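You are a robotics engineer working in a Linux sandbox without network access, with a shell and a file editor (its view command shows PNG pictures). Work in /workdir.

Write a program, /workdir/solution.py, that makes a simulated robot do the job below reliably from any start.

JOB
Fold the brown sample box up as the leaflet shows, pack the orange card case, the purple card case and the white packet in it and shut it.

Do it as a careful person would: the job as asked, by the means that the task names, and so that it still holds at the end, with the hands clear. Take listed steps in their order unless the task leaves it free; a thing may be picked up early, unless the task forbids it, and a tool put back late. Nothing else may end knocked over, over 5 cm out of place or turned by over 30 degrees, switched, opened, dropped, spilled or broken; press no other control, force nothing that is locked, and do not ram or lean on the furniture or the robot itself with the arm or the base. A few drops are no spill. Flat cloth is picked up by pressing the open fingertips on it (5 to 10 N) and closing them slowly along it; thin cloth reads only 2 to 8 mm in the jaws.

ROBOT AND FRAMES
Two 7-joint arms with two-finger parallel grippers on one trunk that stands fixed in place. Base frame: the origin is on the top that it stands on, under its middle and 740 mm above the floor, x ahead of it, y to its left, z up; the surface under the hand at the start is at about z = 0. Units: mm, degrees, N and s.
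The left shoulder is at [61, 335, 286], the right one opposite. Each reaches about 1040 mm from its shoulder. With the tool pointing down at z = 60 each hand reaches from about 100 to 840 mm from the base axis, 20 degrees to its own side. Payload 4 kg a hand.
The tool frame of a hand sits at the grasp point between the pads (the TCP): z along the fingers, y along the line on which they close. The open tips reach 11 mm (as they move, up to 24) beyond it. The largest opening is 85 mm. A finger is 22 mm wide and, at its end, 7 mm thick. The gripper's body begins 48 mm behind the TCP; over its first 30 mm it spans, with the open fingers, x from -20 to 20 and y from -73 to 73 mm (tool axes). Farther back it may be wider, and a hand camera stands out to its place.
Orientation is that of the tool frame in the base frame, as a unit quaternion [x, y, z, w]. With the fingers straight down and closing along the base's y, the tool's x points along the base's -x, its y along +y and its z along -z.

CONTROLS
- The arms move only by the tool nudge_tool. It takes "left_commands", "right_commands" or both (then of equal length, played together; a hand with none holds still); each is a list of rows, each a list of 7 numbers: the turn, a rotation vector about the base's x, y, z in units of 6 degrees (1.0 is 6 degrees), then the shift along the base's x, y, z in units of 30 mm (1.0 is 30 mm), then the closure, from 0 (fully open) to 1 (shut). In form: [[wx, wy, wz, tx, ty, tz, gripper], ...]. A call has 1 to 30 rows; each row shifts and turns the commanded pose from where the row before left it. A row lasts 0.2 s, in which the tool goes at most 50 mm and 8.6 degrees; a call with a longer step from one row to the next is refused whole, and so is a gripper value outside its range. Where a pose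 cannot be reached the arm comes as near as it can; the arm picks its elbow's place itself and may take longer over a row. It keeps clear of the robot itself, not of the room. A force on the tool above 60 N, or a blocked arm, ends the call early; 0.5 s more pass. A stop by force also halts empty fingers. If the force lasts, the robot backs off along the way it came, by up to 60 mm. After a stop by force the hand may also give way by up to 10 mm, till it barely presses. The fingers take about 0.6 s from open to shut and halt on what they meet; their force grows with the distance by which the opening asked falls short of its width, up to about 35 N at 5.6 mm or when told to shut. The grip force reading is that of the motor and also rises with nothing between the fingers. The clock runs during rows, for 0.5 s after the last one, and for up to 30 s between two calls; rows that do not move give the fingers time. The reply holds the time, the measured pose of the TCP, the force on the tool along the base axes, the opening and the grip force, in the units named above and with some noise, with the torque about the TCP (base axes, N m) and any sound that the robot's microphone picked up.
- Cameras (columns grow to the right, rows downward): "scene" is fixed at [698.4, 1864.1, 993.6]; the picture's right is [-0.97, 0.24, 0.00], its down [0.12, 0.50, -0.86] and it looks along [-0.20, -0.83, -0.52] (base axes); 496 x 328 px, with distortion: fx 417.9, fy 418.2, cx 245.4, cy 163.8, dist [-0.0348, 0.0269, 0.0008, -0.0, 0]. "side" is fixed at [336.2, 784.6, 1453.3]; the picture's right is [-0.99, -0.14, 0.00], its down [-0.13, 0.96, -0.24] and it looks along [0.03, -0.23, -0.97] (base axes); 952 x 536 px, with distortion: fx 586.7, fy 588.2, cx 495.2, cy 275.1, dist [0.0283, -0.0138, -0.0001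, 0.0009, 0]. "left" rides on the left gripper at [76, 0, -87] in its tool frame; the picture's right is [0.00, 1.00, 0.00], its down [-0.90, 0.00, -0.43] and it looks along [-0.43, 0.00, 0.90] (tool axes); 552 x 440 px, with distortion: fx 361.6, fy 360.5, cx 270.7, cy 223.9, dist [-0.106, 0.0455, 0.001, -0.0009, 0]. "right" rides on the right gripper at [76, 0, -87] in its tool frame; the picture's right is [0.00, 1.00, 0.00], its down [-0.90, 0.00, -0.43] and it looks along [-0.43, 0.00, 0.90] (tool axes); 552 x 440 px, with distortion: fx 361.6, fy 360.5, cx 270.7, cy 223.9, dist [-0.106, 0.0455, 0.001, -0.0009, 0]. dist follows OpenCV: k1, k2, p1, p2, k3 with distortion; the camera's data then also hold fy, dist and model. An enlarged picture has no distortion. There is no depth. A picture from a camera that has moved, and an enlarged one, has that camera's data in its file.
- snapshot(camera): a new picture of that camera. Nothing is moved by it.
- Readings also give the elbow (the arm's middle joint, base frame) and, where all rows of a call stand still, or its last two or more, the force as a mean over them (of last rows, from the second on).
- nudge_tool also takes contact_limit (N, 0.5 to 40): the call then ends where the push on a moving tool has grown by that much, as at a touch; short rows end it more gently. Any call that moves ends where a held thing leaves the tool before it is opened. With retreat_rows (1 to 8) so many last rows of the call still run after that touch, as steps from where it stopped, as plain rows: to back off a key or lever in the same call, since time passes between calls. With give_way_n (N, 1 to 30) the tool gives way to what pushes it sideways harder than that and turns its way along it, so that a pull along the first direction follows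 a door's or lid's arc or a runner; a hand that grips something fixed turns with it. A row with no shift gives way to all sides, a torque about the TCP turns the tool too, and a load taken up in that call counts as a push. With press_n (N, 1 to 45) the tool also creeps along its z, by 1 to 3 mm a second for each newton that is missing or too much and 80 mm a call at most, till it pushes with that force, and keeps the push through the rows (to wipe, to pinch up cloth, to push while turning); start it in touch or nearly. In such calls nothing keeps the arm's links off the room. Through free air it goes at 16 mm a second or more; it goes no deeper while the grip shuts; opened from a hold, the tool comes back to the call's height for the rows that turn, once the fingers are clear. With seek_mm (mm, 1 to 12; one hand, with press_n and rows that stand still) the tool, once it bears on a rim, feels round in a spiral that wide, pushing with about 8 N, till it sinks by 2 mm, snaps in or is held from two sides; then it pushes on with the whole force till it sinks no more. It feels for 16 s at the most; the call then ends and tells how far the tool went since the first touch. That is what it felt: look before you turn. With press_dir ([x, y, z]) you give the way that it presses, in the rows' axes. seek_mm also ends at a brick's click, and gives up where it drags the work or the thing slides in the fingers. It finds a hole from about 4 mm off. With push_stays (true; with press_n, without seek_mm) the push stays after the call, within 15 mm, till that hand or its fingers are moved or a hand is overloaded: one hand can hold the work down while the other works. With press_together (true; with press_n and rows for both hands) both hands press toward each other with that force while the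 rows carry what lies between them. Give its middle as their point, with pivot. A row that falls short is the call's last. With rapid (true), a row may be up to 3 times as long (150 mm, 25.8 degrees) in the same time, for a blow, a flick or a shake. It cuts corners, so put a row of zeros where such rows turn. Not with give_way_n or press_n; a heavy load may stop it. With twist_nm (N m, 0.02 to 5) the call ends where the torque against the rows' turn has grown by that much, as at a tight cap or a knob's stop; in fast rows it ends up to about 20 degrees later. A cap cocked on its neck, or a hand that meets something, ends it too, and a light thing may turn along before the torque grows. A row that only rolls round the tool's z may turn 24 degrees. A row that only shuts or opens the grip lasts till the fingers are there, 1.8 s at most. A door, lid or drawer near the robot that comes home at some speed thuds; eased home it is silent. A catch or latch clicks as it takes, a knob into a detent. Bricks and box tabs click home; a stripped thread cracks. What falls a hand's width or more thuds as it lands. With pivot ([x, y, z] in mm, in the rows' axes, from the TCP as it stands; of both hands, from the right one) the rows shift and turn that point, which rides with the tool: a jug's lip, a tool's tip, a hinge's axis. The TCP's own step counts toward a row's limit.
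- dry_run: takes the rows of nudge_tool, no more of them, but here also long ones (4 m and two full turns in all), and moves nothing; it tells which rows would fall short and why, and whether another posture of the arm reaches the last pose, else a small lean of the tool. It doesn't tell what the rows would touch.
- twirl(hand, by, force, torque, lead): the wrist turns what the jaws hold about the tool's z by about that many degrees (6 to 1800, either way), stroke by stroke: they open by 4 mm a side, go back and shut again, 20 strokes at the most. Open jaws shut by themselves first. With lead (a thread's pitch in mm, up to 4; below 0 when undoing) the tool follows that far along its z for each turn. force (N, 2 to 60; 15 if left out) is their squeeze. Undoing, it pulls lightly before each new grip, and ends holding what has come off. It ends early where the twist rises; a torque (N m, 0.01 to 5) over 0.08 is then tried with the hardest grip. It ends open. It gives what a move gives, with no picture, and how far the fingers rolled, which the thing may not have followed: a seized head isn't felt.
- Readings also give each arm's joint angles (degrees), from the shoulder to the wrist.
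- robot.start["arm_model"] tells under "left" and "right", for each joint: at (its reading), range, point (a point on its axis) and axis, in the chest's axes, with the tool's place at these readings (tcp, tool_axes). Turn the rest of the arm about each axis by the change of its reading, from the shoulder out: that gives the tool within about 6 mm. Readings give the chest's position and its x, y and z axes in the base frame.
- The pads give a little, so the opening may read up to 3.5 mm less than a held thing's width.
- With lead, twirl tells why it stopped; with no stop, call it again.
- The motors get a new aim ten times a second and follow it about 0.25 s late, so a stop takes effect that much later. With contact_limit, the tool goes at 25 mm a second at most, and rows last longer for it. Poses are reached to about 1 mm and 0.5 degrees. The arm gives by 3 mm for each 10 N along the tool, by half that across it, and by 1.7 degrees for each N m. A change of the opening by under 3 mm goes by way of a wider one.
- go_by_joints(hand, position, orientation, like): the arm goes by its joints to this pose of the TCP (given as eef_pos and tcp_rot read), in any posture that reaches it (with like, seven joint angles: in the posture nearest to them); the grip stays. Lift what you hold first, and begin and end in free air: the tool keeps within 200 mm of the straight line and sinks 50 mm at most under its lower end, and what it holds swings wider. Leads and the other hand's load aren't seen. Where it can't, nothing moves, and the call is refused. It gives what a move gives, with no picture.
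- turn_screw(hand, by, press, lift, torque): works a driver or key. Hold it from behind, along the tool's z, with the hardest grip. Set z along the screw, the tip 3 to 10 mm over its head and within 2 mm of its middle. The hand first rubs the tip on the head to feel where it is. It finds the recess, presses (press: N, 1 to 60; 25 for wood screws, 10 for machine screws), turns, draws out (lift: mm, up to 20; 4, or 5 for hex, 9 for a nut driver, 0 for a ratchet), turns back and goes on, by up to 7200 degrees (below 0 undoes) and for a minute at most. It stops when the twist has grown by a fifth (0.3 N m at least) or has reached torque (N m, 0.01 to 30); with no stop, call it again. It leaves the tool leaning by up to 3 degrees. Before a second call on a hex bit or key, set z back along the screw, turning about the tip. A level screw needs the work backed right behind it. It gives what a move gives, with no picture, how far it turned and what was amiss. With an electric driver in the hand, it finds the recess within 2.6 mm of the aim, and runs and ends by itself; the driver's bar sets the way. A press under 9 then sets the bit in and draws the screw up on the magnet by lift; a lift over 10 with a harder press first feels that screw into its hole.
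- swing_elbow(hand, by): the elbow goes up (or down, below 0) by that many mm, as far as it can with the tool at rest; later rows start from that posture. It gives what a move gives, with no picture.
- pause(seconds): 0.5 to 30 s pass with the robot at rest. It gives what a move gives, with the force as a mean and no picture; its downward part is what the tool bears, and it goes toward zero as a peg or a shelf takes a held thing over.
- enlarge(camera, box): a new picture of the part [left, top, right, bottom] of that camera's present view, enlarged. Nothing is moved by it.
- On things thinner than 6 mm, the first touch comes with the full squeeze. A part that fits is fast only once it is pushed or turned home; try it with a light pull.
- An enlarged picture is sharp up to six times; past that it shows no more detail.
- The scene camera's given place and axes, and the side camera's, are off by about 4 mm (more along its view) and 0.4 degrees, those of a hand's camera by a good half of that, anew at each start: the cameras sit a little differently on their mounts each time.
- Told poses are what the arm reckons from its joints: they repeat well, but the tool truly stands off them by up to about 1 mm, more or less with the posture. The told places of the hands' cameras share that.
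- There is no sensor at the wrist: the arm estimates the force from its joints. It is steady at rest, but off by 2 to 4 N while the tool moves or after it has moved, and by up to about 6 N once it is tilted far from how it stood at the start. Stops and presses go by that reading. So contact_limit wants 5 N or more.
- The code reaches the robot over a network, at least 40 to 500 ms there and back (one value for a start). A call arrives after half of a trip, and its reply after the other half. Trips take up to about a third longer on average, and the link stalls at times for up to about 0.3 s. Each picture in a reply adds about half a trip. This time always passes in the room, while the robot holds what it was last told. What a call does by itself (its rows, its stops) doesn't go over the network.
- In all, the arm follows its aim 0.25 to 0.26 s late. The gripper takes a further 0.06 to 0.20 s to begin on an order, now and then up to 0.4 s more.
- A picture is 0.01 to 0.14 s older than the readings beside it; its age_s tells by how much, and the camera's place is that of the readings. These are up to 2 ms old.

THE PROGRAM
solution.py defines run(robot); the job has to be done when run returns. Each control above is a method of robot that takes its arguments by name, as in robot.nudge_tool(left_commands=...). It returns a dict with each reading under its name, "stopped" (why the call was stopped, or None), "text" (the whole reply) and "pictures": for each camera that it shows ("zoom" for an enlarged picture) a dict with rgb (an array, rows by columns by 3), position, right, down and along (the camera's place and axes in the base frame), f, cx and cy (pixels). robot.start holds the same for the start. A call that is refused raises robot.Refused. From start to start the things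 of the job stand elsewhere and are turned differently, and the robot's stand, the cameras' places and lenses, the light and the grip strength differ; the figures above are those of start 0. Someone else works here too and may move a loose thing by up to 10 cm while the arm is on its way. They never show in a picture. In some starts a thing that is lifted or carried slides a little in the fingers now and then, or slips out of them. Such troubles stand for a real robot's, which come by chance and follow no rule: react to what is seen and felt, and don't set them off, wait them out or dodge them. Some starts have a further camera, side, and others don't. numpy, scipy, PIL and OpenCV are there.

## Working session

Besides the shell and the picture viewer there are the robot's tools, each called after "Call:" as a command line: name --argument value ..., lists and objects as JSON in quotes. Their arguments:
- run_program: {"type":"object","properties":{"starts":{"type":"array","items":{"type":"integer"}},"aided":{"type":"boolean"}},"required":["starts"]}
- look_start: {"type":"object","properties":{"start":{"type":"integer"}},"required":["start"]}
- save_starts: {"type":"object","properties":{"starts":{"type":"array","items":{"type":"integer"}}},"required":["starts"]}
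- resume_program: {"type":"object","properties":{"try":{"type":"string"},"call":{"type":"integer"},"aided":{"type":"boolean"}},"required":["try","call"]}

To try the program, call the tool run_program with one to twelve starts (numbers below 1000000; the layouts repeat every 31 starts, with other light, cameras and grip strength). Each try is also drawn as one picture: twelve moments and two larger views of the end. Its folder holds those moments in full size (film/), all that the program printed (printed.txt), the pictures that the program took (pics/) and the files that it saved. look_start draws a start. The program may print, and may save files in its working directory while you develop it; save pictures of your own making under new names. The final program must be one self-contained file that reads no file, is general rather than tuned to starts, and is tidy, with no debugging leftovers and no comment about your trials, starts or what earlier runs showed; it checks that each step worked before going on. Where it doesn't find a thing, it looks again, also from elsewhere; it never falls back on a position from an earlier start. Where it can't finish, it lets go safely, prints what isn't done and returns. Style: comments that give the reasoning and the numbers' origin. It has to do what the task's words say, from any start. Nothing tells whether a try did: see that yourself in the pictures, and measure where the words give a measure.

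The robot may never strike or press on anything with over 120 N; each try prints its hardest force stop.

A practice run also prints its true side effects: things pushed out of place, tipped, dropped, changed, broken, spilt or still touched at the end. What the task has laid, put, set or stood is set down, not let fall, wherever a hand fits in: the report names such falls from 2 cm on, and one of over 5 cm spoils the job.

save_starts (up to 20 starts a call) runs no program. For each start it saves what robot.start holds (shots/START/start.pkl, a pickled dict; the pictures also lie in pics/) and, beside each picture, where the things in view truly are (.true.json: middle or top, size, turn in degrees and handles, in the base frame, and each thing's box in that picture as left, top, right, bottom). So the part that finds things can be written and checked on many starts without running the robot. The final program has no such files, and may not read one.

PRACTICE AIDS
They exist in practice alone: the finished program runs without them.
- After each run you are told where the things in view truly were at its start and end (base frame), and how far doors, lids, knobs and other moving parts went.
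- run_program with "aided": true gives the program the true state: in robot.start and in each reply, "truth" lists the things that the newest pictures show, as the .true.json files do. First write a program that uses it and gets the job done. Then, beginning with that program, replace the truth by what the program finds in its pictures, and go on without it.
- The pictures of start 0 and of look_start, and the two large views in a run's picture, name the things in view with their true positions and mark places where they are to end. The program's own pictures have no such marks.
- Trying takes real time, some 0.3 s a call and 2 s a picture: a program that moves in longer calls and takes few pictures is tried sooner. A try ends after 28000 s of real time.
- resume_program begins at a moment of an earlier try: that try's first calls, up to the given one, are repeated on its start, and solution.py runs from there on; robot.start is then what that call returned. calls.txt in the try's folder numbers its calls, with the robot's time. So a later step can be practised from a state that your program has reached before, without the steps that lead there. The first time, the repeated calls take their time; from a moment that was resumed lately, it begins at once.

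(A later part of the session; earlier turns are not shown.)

```bash
cd /workdir; cat src/g_work.py dev/dev.py
```

```text
# ---------------------------------------------------------------- doing the folds

TRIES = 4                        # at any one step


def moved(before, after, lever=150.0):
    """How far a thing has moved, at a point that far from its middle."""
    return np.linalg.norm(after.origin - before.origin) + lever * math.radians(abs(wrap(after.yaw - before.yaw)))


class Job:
    def __init__(self, robot):
        self.hands = Hands(robot)
        self.room = Room()
        self.box = None
        self.items = {}
        self.itinerary, self.step = None, 0
        self.held = None         # (hand, pose of touch) while a hand pins the box

    def cloud(self, without=None):
        """The card and the items as balls."""
        box = self.box.lid_down() if self.held and self.box.local(self.held[1].tip)[1] > HALF_Y else self.box
        return np.vstack([as_balls(box.cloud())] + [item.balls() for item in self.others(without)])

    def limber(self):
        """Shuts the jaws and rolls each wrist toward the middle of its range, on the spot."""
        for hand in HANDS:
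            now = to_polar(hand, self.hands.aim[hand])
            rolled = np.array([*now[:3], np.clip(now[3], -60, 60), *now[4:]])
            self.hands.follow(hand, [Pose(*pose) for pose in zip(*from_polar(hand, np.linspace(now, rolled, 16)))])

    def way_to(self, hand, goal, then=(), other=None, load=None):
        """A route to the goal, or None. The other arm must also be clear of the poses that follow `then`."""
        other = self.hands.shape(OTHER[hand]) if other is None else other
        if gaps(shape_of(hand, [goal, *then])[0], other).min() < LEAST_APART:
            return None
        return route(hand, self.hands.aim[hand], goal, self.room, self.cloud(), other, load)

    def travel(self, hand, goal, then=(), load=None):
        """Takes a hand to the goal, after the other one has made way if need be."""
        stop = None
        for _ in range(TRIES):
            way = None if stop else self.way_to(hand, goal, then, load=load)
            if way is None and self.make_way(OTHER[hand], hand, goal, then, load):
                way = self.way_to(hand, goal, then, load=load)
            if way is None:
                # This hand may itself be what keeps the other one from leaving.
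                if load is None and self.make_way(hand, OTHER[hand], self.hands.aim[OTHER[hand]], (), None):
                    continue
                break
            stop = self.hands.traverse(hand, way, self.room)
            if not stop or load is not None and "left the tool" in stop:
                return
            self.hands.call("swing_elbow", hand=hand, by=250)
        raise Trouble(f"no clear way for the {hand} hand")

    def make_way(self, hand, mover, goal, then, load):
        """Takes this hand to the nearest place from which the other one can get to its goal. Returns whether it could."""
        if self.held and self.held[0] == hand:
            self.let_go()
        now = to_polar(hand, self.hands.aim[hand])
        places = np.array([(radius, SIDES[hand] * inward, height, roll, 0, 0) for radius in (260, 330, 430, 530) for inward in range(-120, 76, 15)
                           for height in (150, 280, 400) for roll in (-60, 0, 60)], float)
        tcp, axes = from_polar(hand, places)
        balls, slack = arm_shape(hand, tcp, axes)
        wanted = np.vstack([self.hands.shape(mover), *shape_of(mover, [goal, *then])[0]])
        apart = gaps(balls, wanted)
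        free = np.min([slack, self.room.gaps(balls), apart + 15, gaps(balls[:, :GRIPPER], self.cloud())], axis=0) > 25
        cost = polar_rows(now, places) - np.minimum(apart, 200) / 30 - np.minimum(apart, 65) / 4
        nearest = sorted(np.flatnonzero(free), key=lambda i: cost[i])
        for i in nearest[:8] + nearest[8::len(nearest) // 12 + 1]:
            if self.way_to(mover, goal, then, balls[i], load):
                way = self.way_to(hand, Pose(tcp[i], axes[i], self.hands.aim[hand].gap))
                if way and not self.hands.traverse(hand, way, self.room):
                    return True
        return False

    def above(self, touch):
        """Where a hand waits before it pins the box. A lid that stands off the table comes down on an arc."""
        if self.box.local(touch.tip)[1] > HALF_Y and self.box.folds["back wall"] > 6:
            return touch.shifted(self.box.axes @ (0, -12, HOVER + 10))
        return touch.lifted_to(HOVER)

    def holds(self, hand, touch):
        """Whether this hand pins the box about there already."""
        return bool(self.held and self.held[0] == hand and np.linalg.norm(self.held[1].tcp - touch.tcp) < 8
                    and np.linalg.norm(turn_vector(self.held[1].axes @ touch.axes.T)) < 12)

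    def pin(self, hand, touch, push):
        """Presses the box to the table with the shut fingers, and sets the force right by its reading."""
        hands = self.hands
        if self.holds(hand, touch):
            touch = self.held[1]
            stop = hands.go(hand, touch.pushing(push), 5)
        else:
            self.held = hand, touch
            stop = hands.follow(hand, linked([(hands.aim[hand], 0), (self.above(touch), 25), (touch.shifted(6 * Z), 25),
                                              (touch.pushing(push * Z / 2), 6), (touch.pushing(push), 6)])[1:])
        excess = hands.force(hand) + push
        if not stop and np.linalg.norm(excess) > 6:
            stop = hands.go(hand, touch.pushing(push + np.clip(0.8 * excess, -12, 12)), 5)
        if stop:
            self.let_go()

    def let_go(self):
        if self.held:
            hand, touch = self.held
            self.held = None
            self.hands.follow(hand, linked([(self.hands.aim[hand], 0), (touch.shifted(4 * Z), 6), (self.above(touch), 25)])[1:])

    def prepare(self, stroke):
        """Gets both hands ready for a stroke: one pins the box, the other
        waits at the start of its path. The box is looked at just before it is pinned, since it may
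        have been moved meanwhile, and again once it is fast."""
        for _ in range(2 * TRIES):
            self.settle(stroke)
            planned, plan = self.box, stroke.share(self.box, self.room, self.held)
            if plan.worker is None:
                raise Trouble(f"no room to fold the {stroke.name}")
            holder, touch = OTHER[plan.worker], plan.hold.placed(planned)
            keys = [pose.placed(planned) for pose in key_poses(plan.legs[0])]
            hands = shape_of(plan.worker, keys + [touch])[0][:, :GRIPPER]
            blocking = [item for item in self.loose() if gaps(hands, item.balls()).min() < 12 or in_the_way(item, [planned], 6)]
            if blocking:
                if not self.clear_away(blocking[0].name, [planned]):
                    raise Trouble(f"the {blocking[0].name} could not be set aside")
                continue
            if not self.holds(holder, touch):
                self.let_go()
                self.travel(holder, self.above(touch), [touch])
            self.travel(plan.worker, keys[0])
            if not self.held:
                if np.linalg.norm(self.hands.aim[holder].tcp - self.above(touch).tcp) > 5:
                    self.travel(holder, self.above(touch), [touch])
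                self.look()
                if moved(planned, self.box) > 15:
                    continue
                touch = plan.hold.placed(self.box)
            self.pin(holder, touch, self.box.axes @ stroke.push)
            self.look()
            if self.held and moved(planned, self.box) < 25:
                return plan
        raise Trouble(f"the box would not stay put for the {stroke.name}")

    def perform(self, stroke, higher=0.0):
        """Does a stroke; returns why it was cut short, or None."""
        plan = self.prepare(stroke)
        box = Frame(*self.box.origin[:2], self.box.yaw, higher)
        for hand, leg in zip(itertools.cycle((plan.worker, OTHER[plan.worker])), plan.legs):
            if hand != plan.worker:
                self.held = None
            stop = self.hands.follow(hand, [pose.placed(box) for pose in leg])
            if stop:
                self.back_off(hand)
                return stop
        return None

    def back_off(self, hand):
        """After a stop: the hand goes up along its fingers, and the hold, which a stop ends, is given up."""
        pose = self.hands.aim[hand]
        free = pose.shifted(-15 * pose.axes[:, 2]).opened(pose.gap)
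        self.hands.follow(hand, linked([(pose, 0), (free, 5), (free.shifted(25 * Z).lifted_to(HOVER + 25), 15)])[1:])
        if self.held:
            self.hands.resume(self.held[0])
            self.let_go()

    def fold_up(self):
        """The leaflet's steps up to the open box. The side with more room goes first."""
        side, _ = first_move(self.box, self.room, [step(self.box.folds) for step in STEPS[:2]])
        steps = [STEPS[side], STEPS[1 - side], *STEPS[2:]]
        giver = min(HANDS, key=lambda hand: sum(np.linalg.norm(item.origin - SHOULDER[hand]) ** 2 for item in self.items.values()))
        self.itinerary = Itinerary(self.room, steps, giver)
        for self.step in range(self.step, len(steps)):
            # The card is 3 mm thick and the hand's height is known to 1 mm, so further tries vary it.
            # Folds are seen to a few degrees only, so each asks a little less than the one before.
            for tries, higher in enumerate((0.0, -1.0, 1.0, 0.0, 3.0)):
                stroke = steps[self.step](self.box.folds)
                self.perform(stroke, higher)
                self.look(stroke.leaves)
                if stroke.done(self.box.folds, self.hands.clicks, 1.5 * tries):
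                    break
            else:
                raise Trouble(f"the {stroke.name} would not fold")
        self.step = len(steps)

    def loose(self):
        """The items that are not in the box."""
        return [item for item in self.items.values() if not packed(item, self.box)]

    def approach(self, plan):
        """Takes the open hand over the item; returns False where this carry has no way."""
        if not plan.has_way(self.hands.aim[plan.hand], self.room, self.cloud(plan.item.name)):
            return False
        try:
            self.travel(plan.hand, plan.wide(plan.item).lifted_to(HOVER), [plan.grip.placed(item) for item in (plan.item, plan.target)])
        except Trouble:
            return False
        return True

    def carry(self, carries):
        """One try at the first of these carries that has a way. Returns it, or None if none has."""
        self.let_go()
        plan = next(filter(self.approach, itertools.islice(carries, 12)), None)
        if plan is None:
            return None
        hands, hand, grip, name, box = self.hands, plan.hand, plan.grip, plan.item.name, self.box
        self.look()
        if moved(plan.item, self.items[name], 50) > 20:
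            return plan
        item = self.items[name]
        wide = plan.wide(item)
        stop = hands.follow(hand, linked([(hands.aim[hand], 0), (wide.lifted_to(35), 25), (wide, 9), (wide, 9)])[1:])
        stop = stop or hands.follow(hand, [wide.opened(0)] * 4)
        try:
            if not stop and abs(hands.measured(hand).gap - grip.gap) < 6:
                self.bring(plan, self.items.pop(name), box)
        finally:
            free = hands.aim[hand].opened(min(FULL_GAP, grip.gap + (9 if plan.boxed else 16)))
            hands.follow(hand, [free] * 3)
            hands.go(hand, free.lifted_to(HOVER + 20), 20)
        self.look()
        return plan

    def bring(self, plan, item, box):
        """Takes the gripped item to its target, which goes with the box if it lies in it. Whatever
        happens on the way, the item is lowered till it stands."""
        hands, hand, grip, target = self.hands, plan.hand, plan.grip, plan.target
        try:
            hands.go(hand, plan.over(item), 10)
            if self.gripping(hand, grip):
                self.travel(hand, plan.over(target), [grip.placed(target)], plan.load())
            if self.gripping(hand, grip):
                self.look()
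                if plan.boxed:
                    target = Item(item.name, *self.box.point(box.local(target.origin))[:2], target.yaw + self.box.yaw - box.yaw, CARD)
                give = grip.placed(target).opened(0)
                hands.follow(hand, linked([(hands.aim[hand], 0), (give.lifted_to(hands.aim[hand].tip[2]), 20),
                                           (give.shifted(8 * Z), 12), (give, 3)])[1:])
        finally:
            below = hands.measured(hand)
            if self.gripping(hand, grip) and below.tcp[2] > grip.tcp[2] + CARD + 5:
                hands.go(hand, hands.aim[hand].shifted((grip.tcp[2] - below.tcp[2]) * Z), 5, contact_limit=8)
            self.items[item.name] = Item(item.name, *below.tcp[:2], bearing((below.axes @ grip.axes.T)[:, 0]), target.origin[2])

    def gripping(self, hand, grip):
        return abs(self.hands.measured(hand).gap - grip.gap) < 8

    def others(self, name):
        return [item for item in self.items.values() if item.name != name]

    def clear_away(self, name, boxes, later=(), suits=None):
        """Sets an item down clear of the box in all these places. Returns whether it could."""
        for _ in range(2 * TRIES):
            plan = self.carry(filter(suits, parking_carries(self.items[name], self.room, boxes, later, self.others(name))))
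            if plan is None:
                break
            if np.linalg.norm(self.items[name].origin - plan.target.origin) < 25:
                return True
        return False

    def pack(self):
        """Where no hand reaches both an item and the box, the item is passed on by way of the table."""
        def carries(item):
            return packing_carries(item, self.box, self.others(item.name), self.room)

        packing = Packing(self.box.folds, self.itinerary.agenda[-1].giver)
        for _ in range(4 * TRIES):
            if not self.loose():
                self.items = {}          # they go with the box now
                return
            self.settle(packing)
            item = min(self.loose(), key=lambda item: list(SIZES).index(item.name))
            if not (self.carry(carries(item)) or self.clear_away(
                    item.name, [self.box], suits=lambda plan: any(onward.score > ENOUGH for onward in carries(plan.target)))):
                break
        raise Trouble(f"the {item.name} could not be packed")

    def shut(self):
        for _ in range(TRIES):
            self.perform(closing_duet(self.box.folds))
            self.look(SHUT)
            if all(abs(self.box.folds[name] - angle) < 12 for name, angle in SHUT.items()):
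                return
        raise Trouble("the lid would not stay shut")

    def settle(self, stroke):
        """Slides the box to a better place, if the stroke lacks room here. Items make way for it,
        if possible for all its later moves too; where one cannot, the box goes elsewhere."""
        fixed = []
        for _ in range(2 * TRIES):
            if not wall_grips(self.box):
                slides = [slide for slide in first_move(self.box, self.room, [stroke], fixed)[1:] if slide]
            elif stroke.share(self.box, self.room, least=ENOUGH, enough=ENOUGH).score > ENOUGH and well_placed(self.box, self.room, -10):
                return
            else:
                self.itinerary.agenda[self.step] = stroke        # as the folds really stand
                slides = self.itinerary.slides(self.box, self.step, fixed)
            if not slides or moved(self.box, slides[0].target) < 3:
                return
            blocking = [item for item in self.loose() if slides[0].sweeps(item)]
            if blocking and not self.clear_away(blocking[0].name, slides[0].places, sum((slide.places for slide in slides[1:]), [])):
                fixed.append(blocking[0])
            if not blocking:
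                self.slide(slides[0])

    def slide(self, slide):
        planned, target, hand, grip = self.box, slide.target, slide.hand, slide.grip
        self.let_go()
        pinching = bool(wall_grips(planned))

        def ready(box):
            """The jaws open round the side, which may lean outward; or the fingertips just over the floor."""
            pose = grip.placed(box)
            return pose.opened(56).shifted(8 * np.sign(grip.tcp[0]) * box.axes[:, 0]) if pinching else pose.shifted(5 * Z)

        self.travel(hand, ready(planned).lifted_to(HOVER), [grip.placed(place) for place in slide.places])
        self.look()
        if moved(planned, self.box) > 20 or any(in_the_way(item, slide.places, 0) for item in self.loose()):
            return
        count = math.ceil(max(np.linalg.norm(target.origin - planned.origin) / 14, abs(wrap(target.yaw - planned.yaw)) / 3))
        start, inside = self.box, [item for item in self.items.values() if packed(item, self.box)]
        way = [grip.placed(place) for place in sliding(start, target if pinching else target.at(*target.origin[:2], start.yaw), slide.bow, count)]
        if not pinching:
            way = [b.pushing(12 * (0.42 * unit(b.tcp - a.tcp) - Z)) for a, b in zip(way[:1] + way, way)]
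        hands = self.hands
        stop = hands.follow(hand, linked([(hands.aim[hand], 0), (ready(start), 20), (way[0], 2)])[1:] + [way[0]] * 2)
        stop = stop or hands.follow(hand, way + way[-1:])
        turned = hands.aim[hand].axes @ grip.axes.T
        self.box = start.at(*(hands.aim[hand].tcp - turned @ grip.tcp)[:2], bearing(turned[:, 0]))
        for item in inside:
            self.items[item.name] = Item(item.name, *self.box.point(start.local(item.origin))[:2], item.yaw + self.box.yaw - start.yaw, CARD)
        hands.go(hand, ready(self.box), 2)
        hands.go(hand, ready(self.box).lifted_to(HOVER), 20)
        self.look()

    def withdraw(self):
        """Lets go of everything and lifts the hands clear."""
        self.let_go()
        for hand in HANDS:
            way = self.way_to(hand, self.hands.aim[hand].lifted_to(HOVER + 60))
            if way:
                self.hands.traverse(hand, way, self.room)

# ---- development only
import builtins, os, pickle, time
def print(*a):
    with open('log.txt','a') as f: builtins.print(*a,file=f)
SH={'left side':'LS','right side':'RS','left front ear':'LFE','right front ear':'RFE','left back ear':'LBE','right back ear':'RBE','front wall':'FW','wall top':'WT','inner wall':'IW','back wall':'BW','lid':'LID','left lid wing':'LW','right lid wing':'RW','lid flap':'FL'}
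LAST={}; NCALL=[0]; JOB=[None]
_call=Hands.call
def call(self,name,**k):
    if name not in('snapshot','enlarge'): save_state()
    NCALL[0]+=1
    r=_call(self,name,**k)
    for l in r['text'].splitlines():
        if name!='swing_elbow' and any(w in l for w in('sound','heard','click','thud','short','stopped','leant','out of reach')): print('   TEXT',NCALL[0],l[:200])
    return r
Hands.call=call
def plain(o):
    if isinstance(o,(Pose,Frame,Room)) or type(o).__name__ in('Item','Share'): return {'__c':type(o).__name__,**{k:plain(v) for k,v in o.__dict__.items()}}
    if isinstance(o,dict): return {k:plain(v) for k,v in o.items()}
    if isinstance(o,(list,tuple)): return type(o)(plain(v) for v in o)
    return o
def save_state():
    j=JOB[0]
    if j is None: return
    os.makedirs('state',exist_ok=True)
    d={k:plain(v) for k,v in j.__dict__.items() if k not in('hands','eyes','itinerary')}
    pickle.dump((NCALL[0],plain(j.hands.aim),{**d,"__lead":j.hands.lead,"__clicks":j.hands.clicks}),open('state/%d.pkl'%NCALL[0],'wb'))
def begin(robot):
    j=Job(robot); JOB[0]=j
    if RESUME:
        def back(o):
            if isinstance(o,dict) and '__c' in o:
                x=object.__new__(globals()[o['__c']]); x.__dict__.update({k:back(v) for k,v in o.items() if k!='__c'}); return x
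            if isinstance(o,dict): return {k:back(v) for k,v in o.items()}
            if isinstance(o,(list,tuple)): return type(o)(back(v) for v in o)
            return o
        key=min(RESUME,key=lambda k:sum(np.linalg.norm(pickle.loads(RESUME[k])[1][h]['tcp']-j.hands.aim[h].tcp) for h in HANDS)); j.key=key; print('resume',key)
        NCALL[0],aim,d=pickle.loads(RESUME[key]); d.pop('key',0); j.hands.aim=back(aim); j.hands.lead=d.pop("__lead",j.hands.lead); j.hands.clicks=d.pop("__clicks",0); j.__dict__.update(back(d))
    return j
def truth(j,cam=None):
    r=j.hands.call('snapshot',camera=cam) if cam else j.hands.reply
    return {t['name']:t for t in r.get('truth',[])}
def true_box(j,cam=None,old=None,T=None):
    T=T or truth(j,cam); b=T.get('brown sample box')
    if not b: return old
    folds=dict(old.folds) if old else {}
    folds.update({k:T['brown sample box '+k]['now'] for k in SH if 'brown sample box '+k in T})
    B=Box(*b['centre'][:2],b['yaw'],folds); A=[[0,0]];P=[b['centre'][:2]]
    PIV={'left side':(-121.5,0),'right side':(121.5,0),'front wall':(0,-71.5),'back wall':(0,71.5)}
    for k,q in PIV.items():
        if 'brown sample box '+k in T: A.append(q); P.append(T['brown sample box '+k]['pivot'][:2])
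    if len(A)>2 and b['tilt']<3:
        A=np.array(A,float);P=np.array(P,float);a=A-A.mean(0);p=P-P.mean(0)
        yaw=math.degrees(math.atan2((a[:,0]*p[:,1]-a[:,1]*p[:,0]).sum(),(a*p).sum()))
        yaw=b['yaw']+np.clip(wrap(yaw-b['yaw']),-.5,.5)
        B=Box(*(P.mean(0)-turn(yaw*Z)[:2,:2]@A.mean(0)),yaw,folds)
    B.tilt=b['tilt']
    if b['tilt']>=3 and 'brown sample box back wall' in T:
        p=T['brown sample box back wall']['pivot']; B=Box(*(np.array(p[:2])-turn(b['yaw']*Z)[:2,:2]@(0,71.5)),b['yaw'],folds); B.tilt=b['tilt']
    return B
def show(j,tag,cam=None,hands=HANDS):
    B=true_box(j,cam); H=j.hands
    o=f"[{NCALL[0]}] {tag}"+(f" t={H.reply['clock']:.0f}" if cam else '')
    if B:
        o+=(f" box {B.origin[:2].round(1).tolist()} y{B.yaw:.1f}" if cam else f" d{j.box.local(B.origin)[:2].round(1).tolist()} {wrap(B.yaw-j.box.yaw):.1f}")+(f" TILT{B.tilt}" if B.tilt else '')+' '+' '.join(f'{SH[k]}={v:.0f}' for k,v in B.folds.items() if (abs(v)>=1.5 if cam else abs(v-LAST.get(k,0))>=.7))
        LAST.update(B.folds)
    F=j.box
    for h in hands:
        m=H.measured(h)
        o+=f" | {h[0]} {F.local(m.tip).round(1).tolist()} f{(H.force(h)@F.axes).round().astype(int).tolist()}"+(f" g{m.gap:.1f}" if m.gap>.5 else '')
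    print(o); save_state()
def true_items(j,T=None):
    for k,t in (T or truth(j)).items():
        if k in SIZES and (T is None or k in j.items): j.items[k]=Item(k,*t['centre'][:2],t['yaw'],3.*(t['foot_top_z'][0]>2))
def true_start(j):
    H=j.hands; balls=np.vstack([H.shape(h) for h in HANDS]+[MAST_BALLS])
    V=[View(H.robot.start['pictures'][c],balls) for c in('scene','side') if c in H.robot.start['pictures']]
    T=find_table(V); F,q=find_leaflet(V,T); wall=max(T[:2],key=lambda e:e[:3]@F.axes[:,1])
    j.room=Room(T,[-wall[None]+(0,0,0,10),leaflet_solid(F)])
    j.box=true_box(j); true_items(j)
def brief(B): return f"box {B.origin[:2].round(1).tolist()} y{B.yaw:.1f}"+(f" TILT{B.tilt}" if getattr(B,'tilt',0) else '')+' '+' '.join(f'{SH[k]}={v:.0f}' for k,v in B.folds.items() if k in SH and abs(v-LAST.get(k,0))>=1.5)
def true_look(j,expected=()):
    H=j.hands; pics={}; T={}; prior=plain(dict(box=j.box,items=j.items,held=j.held,expected=dict(expected)))
    balls=np.vstack([H.shape(h) for h in HANDS]+[MAST_BALLS])
    for c in('scene','side'):
        if c in H.robot.start['pictures']:
            v=View(H.robot.start['pictures'][c],[]); px=v.pixels(j.box.cloud()); m=60*v.focus[0]/np.linalg.norm(v.position-j.box.origin)
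            r=H.call('enlarge',camera=c,box=[int(x) for x in(*np.maximum(px.min(0)-m,0),*np.minimum(px.max(0)+m,v.size))])
            pics[c]=r['pictures']['zoom']; T.update({t['name']:t for t in r.get('truth',[])})
    for c in HANDS:
        r=H.call('snapshot',camera=c); pics[c]=r['pictures'][c]; T.update({t['name']:t for t in r.get('truth',[])})
    B=true_box(j,None,j.box.folded(dict(expected)),T)
    was=dict(j.items); true_items(j,T)
    for k in was:
        if moved(was[k],j.items[k],0)>3: print(f'   {k} was {was[k].origin.round().tolist()} now {j.items[k].origin.round().tolist()} y{j.items[k].yaw:.0f} tilt {T[k]["tilt"]} z {T[k]["foot_top_z"]}')
    print(f"[{NCALL[0]}] look t={H.reply['clock']:.0f} d{j.box.local(B.origin)[:2].round(1).tolist()} {wrap(B.yaw-j.box.yaw):.1f} "+brief(B)+(' held f'+str((H.force(j.held[0])@B.axes).round().astype(int).tolist()) if j.held else '')); LAST.update(B.folds)
    j.box=B
    os.makedirs('looks',exist_ok=True)
    pickle.dump(dict(pics={c:{**p,'rgb':cv2.imencode('.png',np.asarray(p['rgb'])[...,:3])[1]} for c,p in pics.items()},balls=balls,prior=prior,truth=T,box=plain(B),items=plain(j.items),
        hands={h:plain(H.measured(h)) for h in HANDS},room=plain(j.room)),open('looks/%04d.pkl'%NCALL[0],'wb'))
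def talk(cls,name,fmt,after=None):
    f=getattr(cls,name)
    def g(j,*a,**k):
        t=time.process_time()
        if fmt: print(f'[{NCALL[0]}] '+fmt(j,*a,**k))
        r=f(j,*a,**k)
        if after: print(f'[{NCALL[0]}] '+after(j,r,*a,**k)+f' cpu {time.process_time()-t:.0f}')
        return r
    setattr(cls,name,g)
def r1(v): return np.round(v).astype(int).tolist()
talk(Job,'prepare',lambda j,u:f'== {u.name}',lambda j,p,u:f'   plan {p.score:.0f} worker {p.worker} cam {bearing(p.legs[0][0].axes[:,0]):.0f} hold {r1(p.hold.tip)} z{np.round(p.hold.axes[:,2],2).tolist()}')
talk(Job,'back_off',lambda j,h:f'   BACK OFF {h} {j.hands.reply["stopped"]} at {r1(j.box.local(j.hands.measured(h).tip))} f{r1(j.hands.force(h)@j.box.axes)}')
talk(Job,'slide',lambda j,s:f'-- slide to {r1(s.target.origin[:2])} y{s.target.yaw:.0f} by {s.hand} at {r1(s.grip.tip)}')
talk(Job,'bring',lambda j,p,*a:f'-- carry {p.item.name} by {p.hand} s{p.score:.0f} from {r1(p.item.origin)} to {r1(p.target.origin)} y{p.target.yaw:.0f} z{np.round(p.grip.axes[:,2],2).tolist()}')
talk(Job,'make_way',lambda j,h,*a:f'   make way {h}')
def trace(j,hand,way,n=2,start=0,end=None,cam='side'):
    H=j.hands; show(j,'ready',cam); way=[p.placed(j.box) for p in way][:end]
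    if start: H.follow(hand,way[:start]); show(j,str(start),hands=[hand])
    for i in range(start,len(way),n):
        r=H.follow(hand,way[i:i+n]); p=way[i:i+n][-1]
        show(j,f"{i+n} aim {j.box.local(p.tip).round(1).tolist()} p{r1(p.push@j.box.axes)} lead {np.linalg.norm(H.lead[hand]):.0f} {(r or '')[:60]}",hands=[hand])
        if r: return r
def watchdog(limit):
    import threading,sys,traceback
    me=threading.get_ident()
    def bark():
        print('WATCHDOG',''.join(traceback.format_stack(sys._current_frames()[me])[-4:])); os._exit(3)
    t=threading.Timer(limit,bark); t.daemon=True; t.start()
def run(robot):
    import traceback
    watchdog(globals().get('LIMIT',900))
    try: main(robot)
    except Exception: print(traceback.format_exc()[-900:])
def quick_look(j,expected=()):
    H=j.hands; T=truth(j)
    if not all('brown sample box '+k in T for k in expected) or 'brown sample box' not in T or any(k not in T for k in j.items):
        for c in('side','scene'):
            T={**T,**truth(j,c)}
            if 'brown sample box' in T and all('brown sample box '+k in T for k in expected): break
    B=true_box(j,None,j.box.folded(dict(expected)),T); true_items(j,T)
    if expected or moved(B,j.box)>3: print(f"[{NCALL[0]}] look t={H.reply['clock']:.0f} d{j.box.local(B.origin)[:2].round(1).tolist()} {wrap(B.yaw-j.box.yaw):.1f} "+brief(B)); LAST.update(B.folds)
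    j.box=B
def fold_now(j,name): return truth(j).get('brown sample box '+name,{}).get('now',float('nan'))
```

```bash
cd /workdir; cat src/c_arm.py src/i_room.py tools/off.py
```

```text
# ---------------------------------------------------------------- the arms and the room

# Link lengths and joint ranges follow robot.start["arm_model"].
SHOULDER = {"left": np.array([60.0, 330.0, 286.0]), "right": np.array([60.0, -330.0, 286.0])}
UPPER_ARM, FOREARM, WRIST = 420.8, 314.4, 309.5
FOLDED_REACH = 243.0             # shoulder to wrist with the elbow at its 145 degree limit
# N mm per radian, and mm per N for the tool itself: fitted to presses on the table in many postures.
JOINT_STIFFNESS = np.array([890e3] * 4 + [516e3] * 3)
GIVE_ALONG, GIVE_ACROSS = 0.28, 0.08
MOST_LEAD = 35.0                 # the robot counts as blocked when it is sent 40 mm beyond where it is
FULL_GAP = 85.0
TIP_X, TIP_Y = 11.0, 6.3         # half size of the two shut fingertips; one finger is TIP_Y thick

# The hand and the mast as balls (x, y, z, radius), fitted to their pictures.
HAND_BALLS = np.array([
    (0, 0, -85, 42), (0, 0, -130, 44), (0, 42, -65, 24), (0, -42, -65, 24),
    (80, 0, -98, 28), (-50, 0, -115, 18), (50, 0, -168, 36),
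    (0, 0, -175, 44), (0, 0, -220, 46), (0, 0, -265, 48), (0, 0, -WRIST, 54)], float)
MAST_BALLS = np.array([(0, 0, 30, 45), (35, 0, 75, 32), (-70, 0, 65, 36)]
                      + [(10 - 0.25 * z, 0, z, 26) for z in range(100, 1000, 45)], float)
# The links' balls as shares of wrist, elbow and shoulder, and the arms' columns. They are a little
# larger than the arms look, since the robot refuses to bring its own parts closer than that.
LINK_BALLS = np.array([(1 - t, t, 0, 53) for t in (0.2, 0.4, 0.6, 0.8)] + [(0, 1 - t, t, 60) for t in np.arange(6) / 6])
BASE_BALLS = np.array([(*SHOULDER[hand][:2], z, 62) for hand in HANDS for z in (40, 120, 200, 286)])
FEET = [(60, 330, 50), (60, -330, 50), (15, 0, 55), (-60, 0, 45)]      # of the arms and the mast
FINGERS, GRIPPER, ELBOW = 4, 11, 19     # an arm's balls run from the fingers by the gripper to the elbow


def tip_reach(gap):
    """How far the fingertips stand beyond the TCP: they swing on 57.5 mm links."""
    return math.sqrt(57.5 ** 2 - (gap / 2 - 5.7) ** 2) - 33.8


def tip_extent(axes, direction):
    """How far the shut fingertips' rim stands out from the tool's axis in a direction."""
    return TIP_X * np.abs(direction @ axes[:, 0]) + TIP_Y * np.abs(direction @ axes[:, 1])


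def arm_posture(hand, tcp, axes, elbow=None):
    """For tool poses (n of them): the wrist, the elbow, the slack to the joint limits in mm and the
    last joint's roll. The elbow is taken at its highest place unless it is given."""
    shoulder, along = SHOULDER[hand], axes[:, :, 2]
    wrist = tcp - WRIST * along
    out = wrist - shoulder
    reach = np.sqrt(dot(out, out))
    if elbow is None:
        toward = out / reach[:, None]
        ahead = np.clip((UPPER_ARM ** 2 - FOREARM ** 2 + reach ** 2) / (2 * reach), -UPPER_ARM, UPPER_ARM)
        elbow = shoulder + ahead[:, None] * toward + np.sqrt(UPPER_ARM ** 2 - ahead ** 2)[:, None] * unit(Z - toward * toward[:, 2:])
    forearm = np.einsum("ni,nij->jn", unit(wrist - elbow), axes)
    bend, roll = np.degrees(np.arccos(np.clip(forearm[2], -1, 1))), bearing(forearm.T)
    # The wrist bends by 117 degrees at most. The elbow is thrown aside when the wrist is nearly
    # straight or right over the shoulder, and from about 150 degrees of roll on.
    return wrist, elbow, np.min([UPPER_ARM + FOREARM - reach, reach - FOLDED_REACH, np.hypot(out[:, 0], out[:, 1]) - 130,
                                 4 * (117 - bend), 4 * (bend - 22), 2 * (150 - np.abs(roll))], axis=0), roll


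def hand_balls(tcp, axes, gap=0.0):
    """The hand as balls, for n tool poses."""
    fingers = [(0, s * y, tip_reach(gap) - back, radius) for s in (-1, 1) for y, back, radius in ((gap / 2, 14, 11), (gap * 0.37 + 20, 52, 18))]
    return placed_balls(np.vstack([fingers, HAND_BALLS]), tcp, axes)


def placed_balls(local, tcp, axes):
    balls = np.repeat(local[None], len(tcp), axis=0)
    balls[..., :3] = tcp[:, None] + local[:, :3] @ axes.transpose(0, 2, 1)
    return balls


def arm_shape(hand, tcp, axes, gap=0.0, elbow=None):
    """The moving part of the arm as balls, and the slack to its joint limits."""
    tcp, axes = np.reshape(tcp, (-1, 3)), np.reshape(axes, (-1, 3, 3))
    wrist, elbow, slack, _ = arm_posture(hand, tcp, axes, elbow)
    joints = np.stack(np.broadcast_arrays(wrist, elbow, SHOULDER[hand]), axis=1)
    links = np.repeat(LINK_BALLS[None], len(tcp), axis=0)
    links[..., :3] = LINK_BALLS[:, :3] @ joints
    return np.concatenate([hand_balls(tcp, axes, gap), links], axis=1), slack


class Chain:
    """An arm's joints. The robot takes the least joint motion for each row, so that the elbow
    drifts from its highest place; this rehearses where it goes."""

    def __init__(self, model, chest):
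        self.points, self.axes = np.array(model["point"]) + chest, unit(model["axis"])
        self.readings, self.tcp = np.array(model["at"]), np.array(model["tcp"]) + chest

    def place(self, angles):
        """The joints' points and axes, the TCP and the tool's turn from the model's posture."""
        rotation, shift, points, axes = np.eye(3), np.zeros(3), [], []
        for point, axis, joint in zip(self.points, self.axes, turn(self.axes * (angles - self.readings)[:, None])):
            points.append(rotation @ point + shift)
            axes.append(rotation @ axis)
            rotation, shift = rotation @ joint, shift + rotation @ (point - joint @ point)
        return np.array(points), np.array(axes), rotation @ self.tcp + shift, rotation

    def rehearse(self, angles, poses):
        """The joints' points and axes at each pose; the arm has the first pose at these angles."""
        angles = np.array(angles, float)
        _, _, first_tcp, first_turn = self.place(angles)
        postures = []
        for pose in poses:
            for _ in range(2):
                points, axes, tcp, rotation = self.place(angles)
                error = np.concatenate([(first_tcp + pose.tcp - poses[0].tcp - tcp) / 1000, np.radians(
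                    turn_vector(pose.axes @ poses[0].axes.T @ first_turn @ rotation.T))])
                jacobian = np.vstack([np.cross(axes, tcp - points).T / 1000, axes.T])
                angles = angles + np.degrees(jacobian.T @ np.linalg.solve(jacobian @ jacobian.T + 1e-4 * np.eye(6), error))
            postures.append((points, axes))
        return postures


def yielding(posture, pose):
    """How far beyond a contact the tool has to be sent to give it the pose's push."""
    levers = np.cross(posture[1], pose.tip - posture[0])
    along = pose.axes[:, 2]
    lead = (levers @ pose.push / JOINT_STIFFNESS) @ levers + GIVE_ACROSS * pose.push + (GIVE_ALONG - GIVE_ACROSS) * along * (along @ pose.push)
    return lead * MOST_LEAD / max(np.linalg.norm(lead), MOST_LEAD)


def strength(hand, tips, pushes):
    """A score like a clearance: 12 where the arm just gives these pushes within its lead, and 0
    where a tenth is missing. The give grows with the square of the distance from the shoulder."""
    force = np.maximum(np.linalg.norm(pushes, axis=-1), 1.0)
    furthest = 1000 * np.sqrt((MOST_LEAD / force - GIVE_ALONG) / 1.55)
    return 12 + (furthest - np.linalg.norm((tips - SHOULDER[hand])[:, :2], axis=1)) / 4


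def gaps(balls, others):
    """For each of n sets of balls, the least gap to one set of other balls."""
    a, b = balls.astype(np.float32), others.reshape(-1, 4).astype(np.float32)
    square = dot(a[..., :3], a[..., :3])[..., None] + dot(b[:, :3], b[:, :3]) - 2 * a[..., :3] @ b[:, :3].T
    return (np.min(np.sqrt(np.maximum(square, 0)) - b[:, 3], axis=-1) - a[..., 3]).min(axis=-1)


def as_balls(points, radius=0.0):
    return np.column_stack([points, np.full(len(points), radius)])


class Room:
    """The table's outline, and the convex solids that must not be touched."""

    def __init__(self, table=None, solids=()):
        self.table = table
        self.solids = list(solids)

    def gaps(self, balls):
        """For each of n arms, the least gap to the room, the mast and the columns."""
        least = np.min([gaps(balls, MAST_BALLS), gaps(balls[:, :ELBOW], BASE_BALLS),
                        np.min(balls[:, FINGERS:, 2] - balls[:, FINGERS:, 3], axis=1) + 20], axis=0)
        for solid in self.solids:
            least = np.minimum(least, np.min(outside(balls, solid) - balls[..., 3], axis=1))
        return least

    def floor_gaps(self, points, beneath=False):
        """How far points on the table are from what stands on it. With `beneath`, low ones may lie under the feet."""
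        feet = [np.hypot(points[..., 0] - x, points[..., 1] - y) - radius + 1000 * (beneath & (points[..., 2] < CARD)) for x, y, radius in FEET]
        return np.min(feet + [outside(points[..., :3] * (1, 1, 0), solid) for solid in self.solids], axis=0)


# ---------------------------------------------------------------- finding the room

LEAFLET_HALF_WIDTH, LEAFLET_DEPTH, LEAFLET_RUN, LEAFLET_HEIGHT = 210.0, 193.0, 135.0, 265.0


def best_run(values):
    """The stretch of a sequence with the largest sum."""
    sums = np.concatenate([[0], np.cumsum(values)])
    end = np.argmax(sums - np.minimum.accumulate(sums))
    return np.argmin(sums[:end + 1]), end


def find_table(views):
    """The rectangle that holds the most blue and the least floor and wall. Returns its edges as
    rows of outward normal and offset, the two long ones first, or None."""
    cell = 8.0
    ticks = np.arange(-1500, 1500, cell)
    blue, beyond = 0, 0
    for view in views:
        # Card, paper and the robot may hide the table; they speak neither for nor against it.
        things = cv2.dilate((view.brown | view.white | view.hidden).astype(np.uint8), np.ones((5, 5), np.uint8)) > 0
        pixels = view.pixels(grid(ticks, ticks))
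        blue = np.maximum(blue, view.sample(view.blue & ~view.hidden, pixels))
        beyond = np.maximum(beyond, view.sample(~view.blue & ~things, pixels))
    if blue.sum() * cell ** 2 < 1e5:
        return None
    evidence = np.where(blue > 0.5, 1.0, -0.02 - beyond).astype(np.float32)

    def fit(yaw):
        middle = -ticks[0] / cell
        turned = cv2.warpAffine(evidence, cv2.getRotationMatrix2D((middle, middle), yaw, 1), evidence.shape, borderValue=-0.02)
        rows = best_run(np.maximum(turned, 0).sum(1) - 10)
        for _ in range(3):
            columns = best_run(turned[slice(*rows)].sum(0))
            rows = best_run(turned[:, slice(*columns)].sum(1))
        (left, right), (low, high) = (ticks[0] + (np.array(run) - 0.5) * cell for run in (columns, rows))
        edges = np.column_stack([level(yaw + np.array([0, 180, 90, 270])), [right, -left, high, -low]])
        return turned[slice(*rows), slice(*columns)].sum(), edges if right - left < high - low else edges[[2, 3, 0, 1]]

    return max(map(fit, np.arange(0, 90, 0.75)), key=lambda result: result[0])[1]


def find_leaflet(views, table):
    """The leaflet is a white, printed board that leans back. Its frame: origin at the middle of
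    its lower edge, y to the back. Returns the frame and how well it fits (0 to 1)."""
    def board(xs, ups):
        return np.array([(x * LEAFLET_HALF_WIDTH, up * LEAFLET_RUN, up * LEAFLET_HEIGHT) for x in xs for up in ups])

    inside = board(np.linspace(-0.94, 0.94, 9), np.linspace(0.04, 0.96, 6))
    around = np.vstack([board((-1.08, 1.08), np.linspace(0.1, 0.9, 6)), board(np.linspace(-0.9, 0.9, 9), (1.08,)),
                        [(x, -15, 0) for x in np.linspace(-190, 190, 9)]])
    papers = []
    for view in views:
        reach = max(3, round(75 * view.focus[0] / np.linalg.norm(view.position)))
        closed = cv2.morphologyEx(view.white.astype(np.uint8), cv2.MORPH_CLOSE, cv2.getStructuringElement(cv2.MORPH_ELLIPSE, (reach, reach)))
        printed = cv2.dilate((view.brown & (closed > 0)).astype(np.uint8), np.ones((2 * reach, 2 * reach), np.uint8))
        papers.append((2.0 * (closed & printed) - 1) * ~view.hidden)

    def fit(places):
        frames = turn(np.outer(places[:, 2], Z))
        points = (places * (1, 1, 0))[:, None] + np.vstack([inside, around]) @ frames.transpose(0, 2, 1)
        total = 0
        for view, paper in zip(views, papers):
            values = view.sample(paper, view.pixels(points))
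            squarely = dot(unit(view.position - points[:, 0]), frames @ unit((0, -LEAFLET_HEIGHT, LEAFLET_RUN)))
            in_front = np.clip(squarely / 0.4, 0, 1)
            total = total + in_front * (2 * values[:, :len(inside)].mean(1) - values[:, len(inside):].mean(1)) / 3
        return total / len(views)

    # It stands toward the back of the table and is read from the front, whichever edge that is.
    spots = grid(*[np.arange(-1300, 1300, 20)] * 2).reshape(-1, 3)
    depths = table[:, 3] - spots @ table[:, :3].T
    places = np.vstack([spots[(depths.min(1) > 0) & (depths[:, edge] < 400)] + (0, 0, bearing(table[edge]) - 90 + askew)
                        for edge in (0, 1) for askew in range(-48, 49, 8)])
    best = places[fit(places).argmax()]
    for step in (12, 6, 3):
        places = best + np.stack(np.meshgrid(*[np.arange(-2, 3)] * 3), axis=-1).reshape(-1, 3) * (step, step, step / 4)
        best = places[fit(places).argmax()]
    return Frame(*best), fit(best[None])[0]


def leaflet_solid(frame):
    slope = unit((0, -LEAFLET_HEIGHT, LEAFLET_RUN))
    faces = [(X, LEAFLET_HALF_WIDTH), (-X, LEAFLET_HALF_WIDTH), (Y, LEAFLET_DEPTH), (Z, LEAFLET_HEIGHT), (slope, 0), (-Y, 0)]
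    return np.array([[*(frame.axes @ normal), offset + frame.axes @ normal @ frame.origin] for normal, offset in faces])

import sys,json,pickle,glob,time,builtins
import numpy as np
exec(''.join(open(f).read() for f in sorted(glob.glob('/workdir/src/*.py'))))
POSES=json.load(open('/workdir/tools/poses.json'))
class FakeRobot:
    def __init__(s,n): s.start=pickle.load(open(f'/workdir/shots/{n}/start.pkl','rb'))
def start_views(n,cams=('scene','side')):
    r=FakeRobot(n); H=Hands(r); balls=np.vstack([H.shape(h) for h in HANDS]+[MAST_BALLS])
    return [View(r.start['pictures'][c],balls) for c in cams if c in r.start['pictures']]
def truths(n):
    T={}
    for f in glob.glob(f'/workdir/shots/{n}/pics/*.true.json'):
        for t in json.load(open(f))['things']: T[t['name']]=t
    return T
def sheet(ims,nx,w,name='/workdir/tmp/m.png'):
    ims=[cv2.resize(i,(w,int(w*ims[0].shape[0]/ims[0].shape[1])),interpolation=cv2.INTER_AREA) for i in ims]
    while len(ims)%nx: ims.append(ims[0]*0)
    cv2.imwrite(name,np.vstack([np.hstack(ims[i:i+nx]) for i in range(0,len(ims),nx)])[...,::-1])
def line(im,v,P,c,closed=True,k=1):
    P=np.array(P,float); Q=np.vstack([np.linspace(a,b,8) for a,b in zip(P,np.roll(P,-1,0) if closed else P[1:])])
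    cv2.polylines(im,[np.round(((v.pixels(Q)+.5)*k-.5)*8).astype(np.int32)],False,c,1,cv2.LINE_AA,3)
def corners(T):
    return [np.r_[np.linalg.solve(np.array([T[i,:2],T[(i+1)%4,:2]]),[T[i,3],T[(i+1)%4,3]]),0] for i in range(4)]
```

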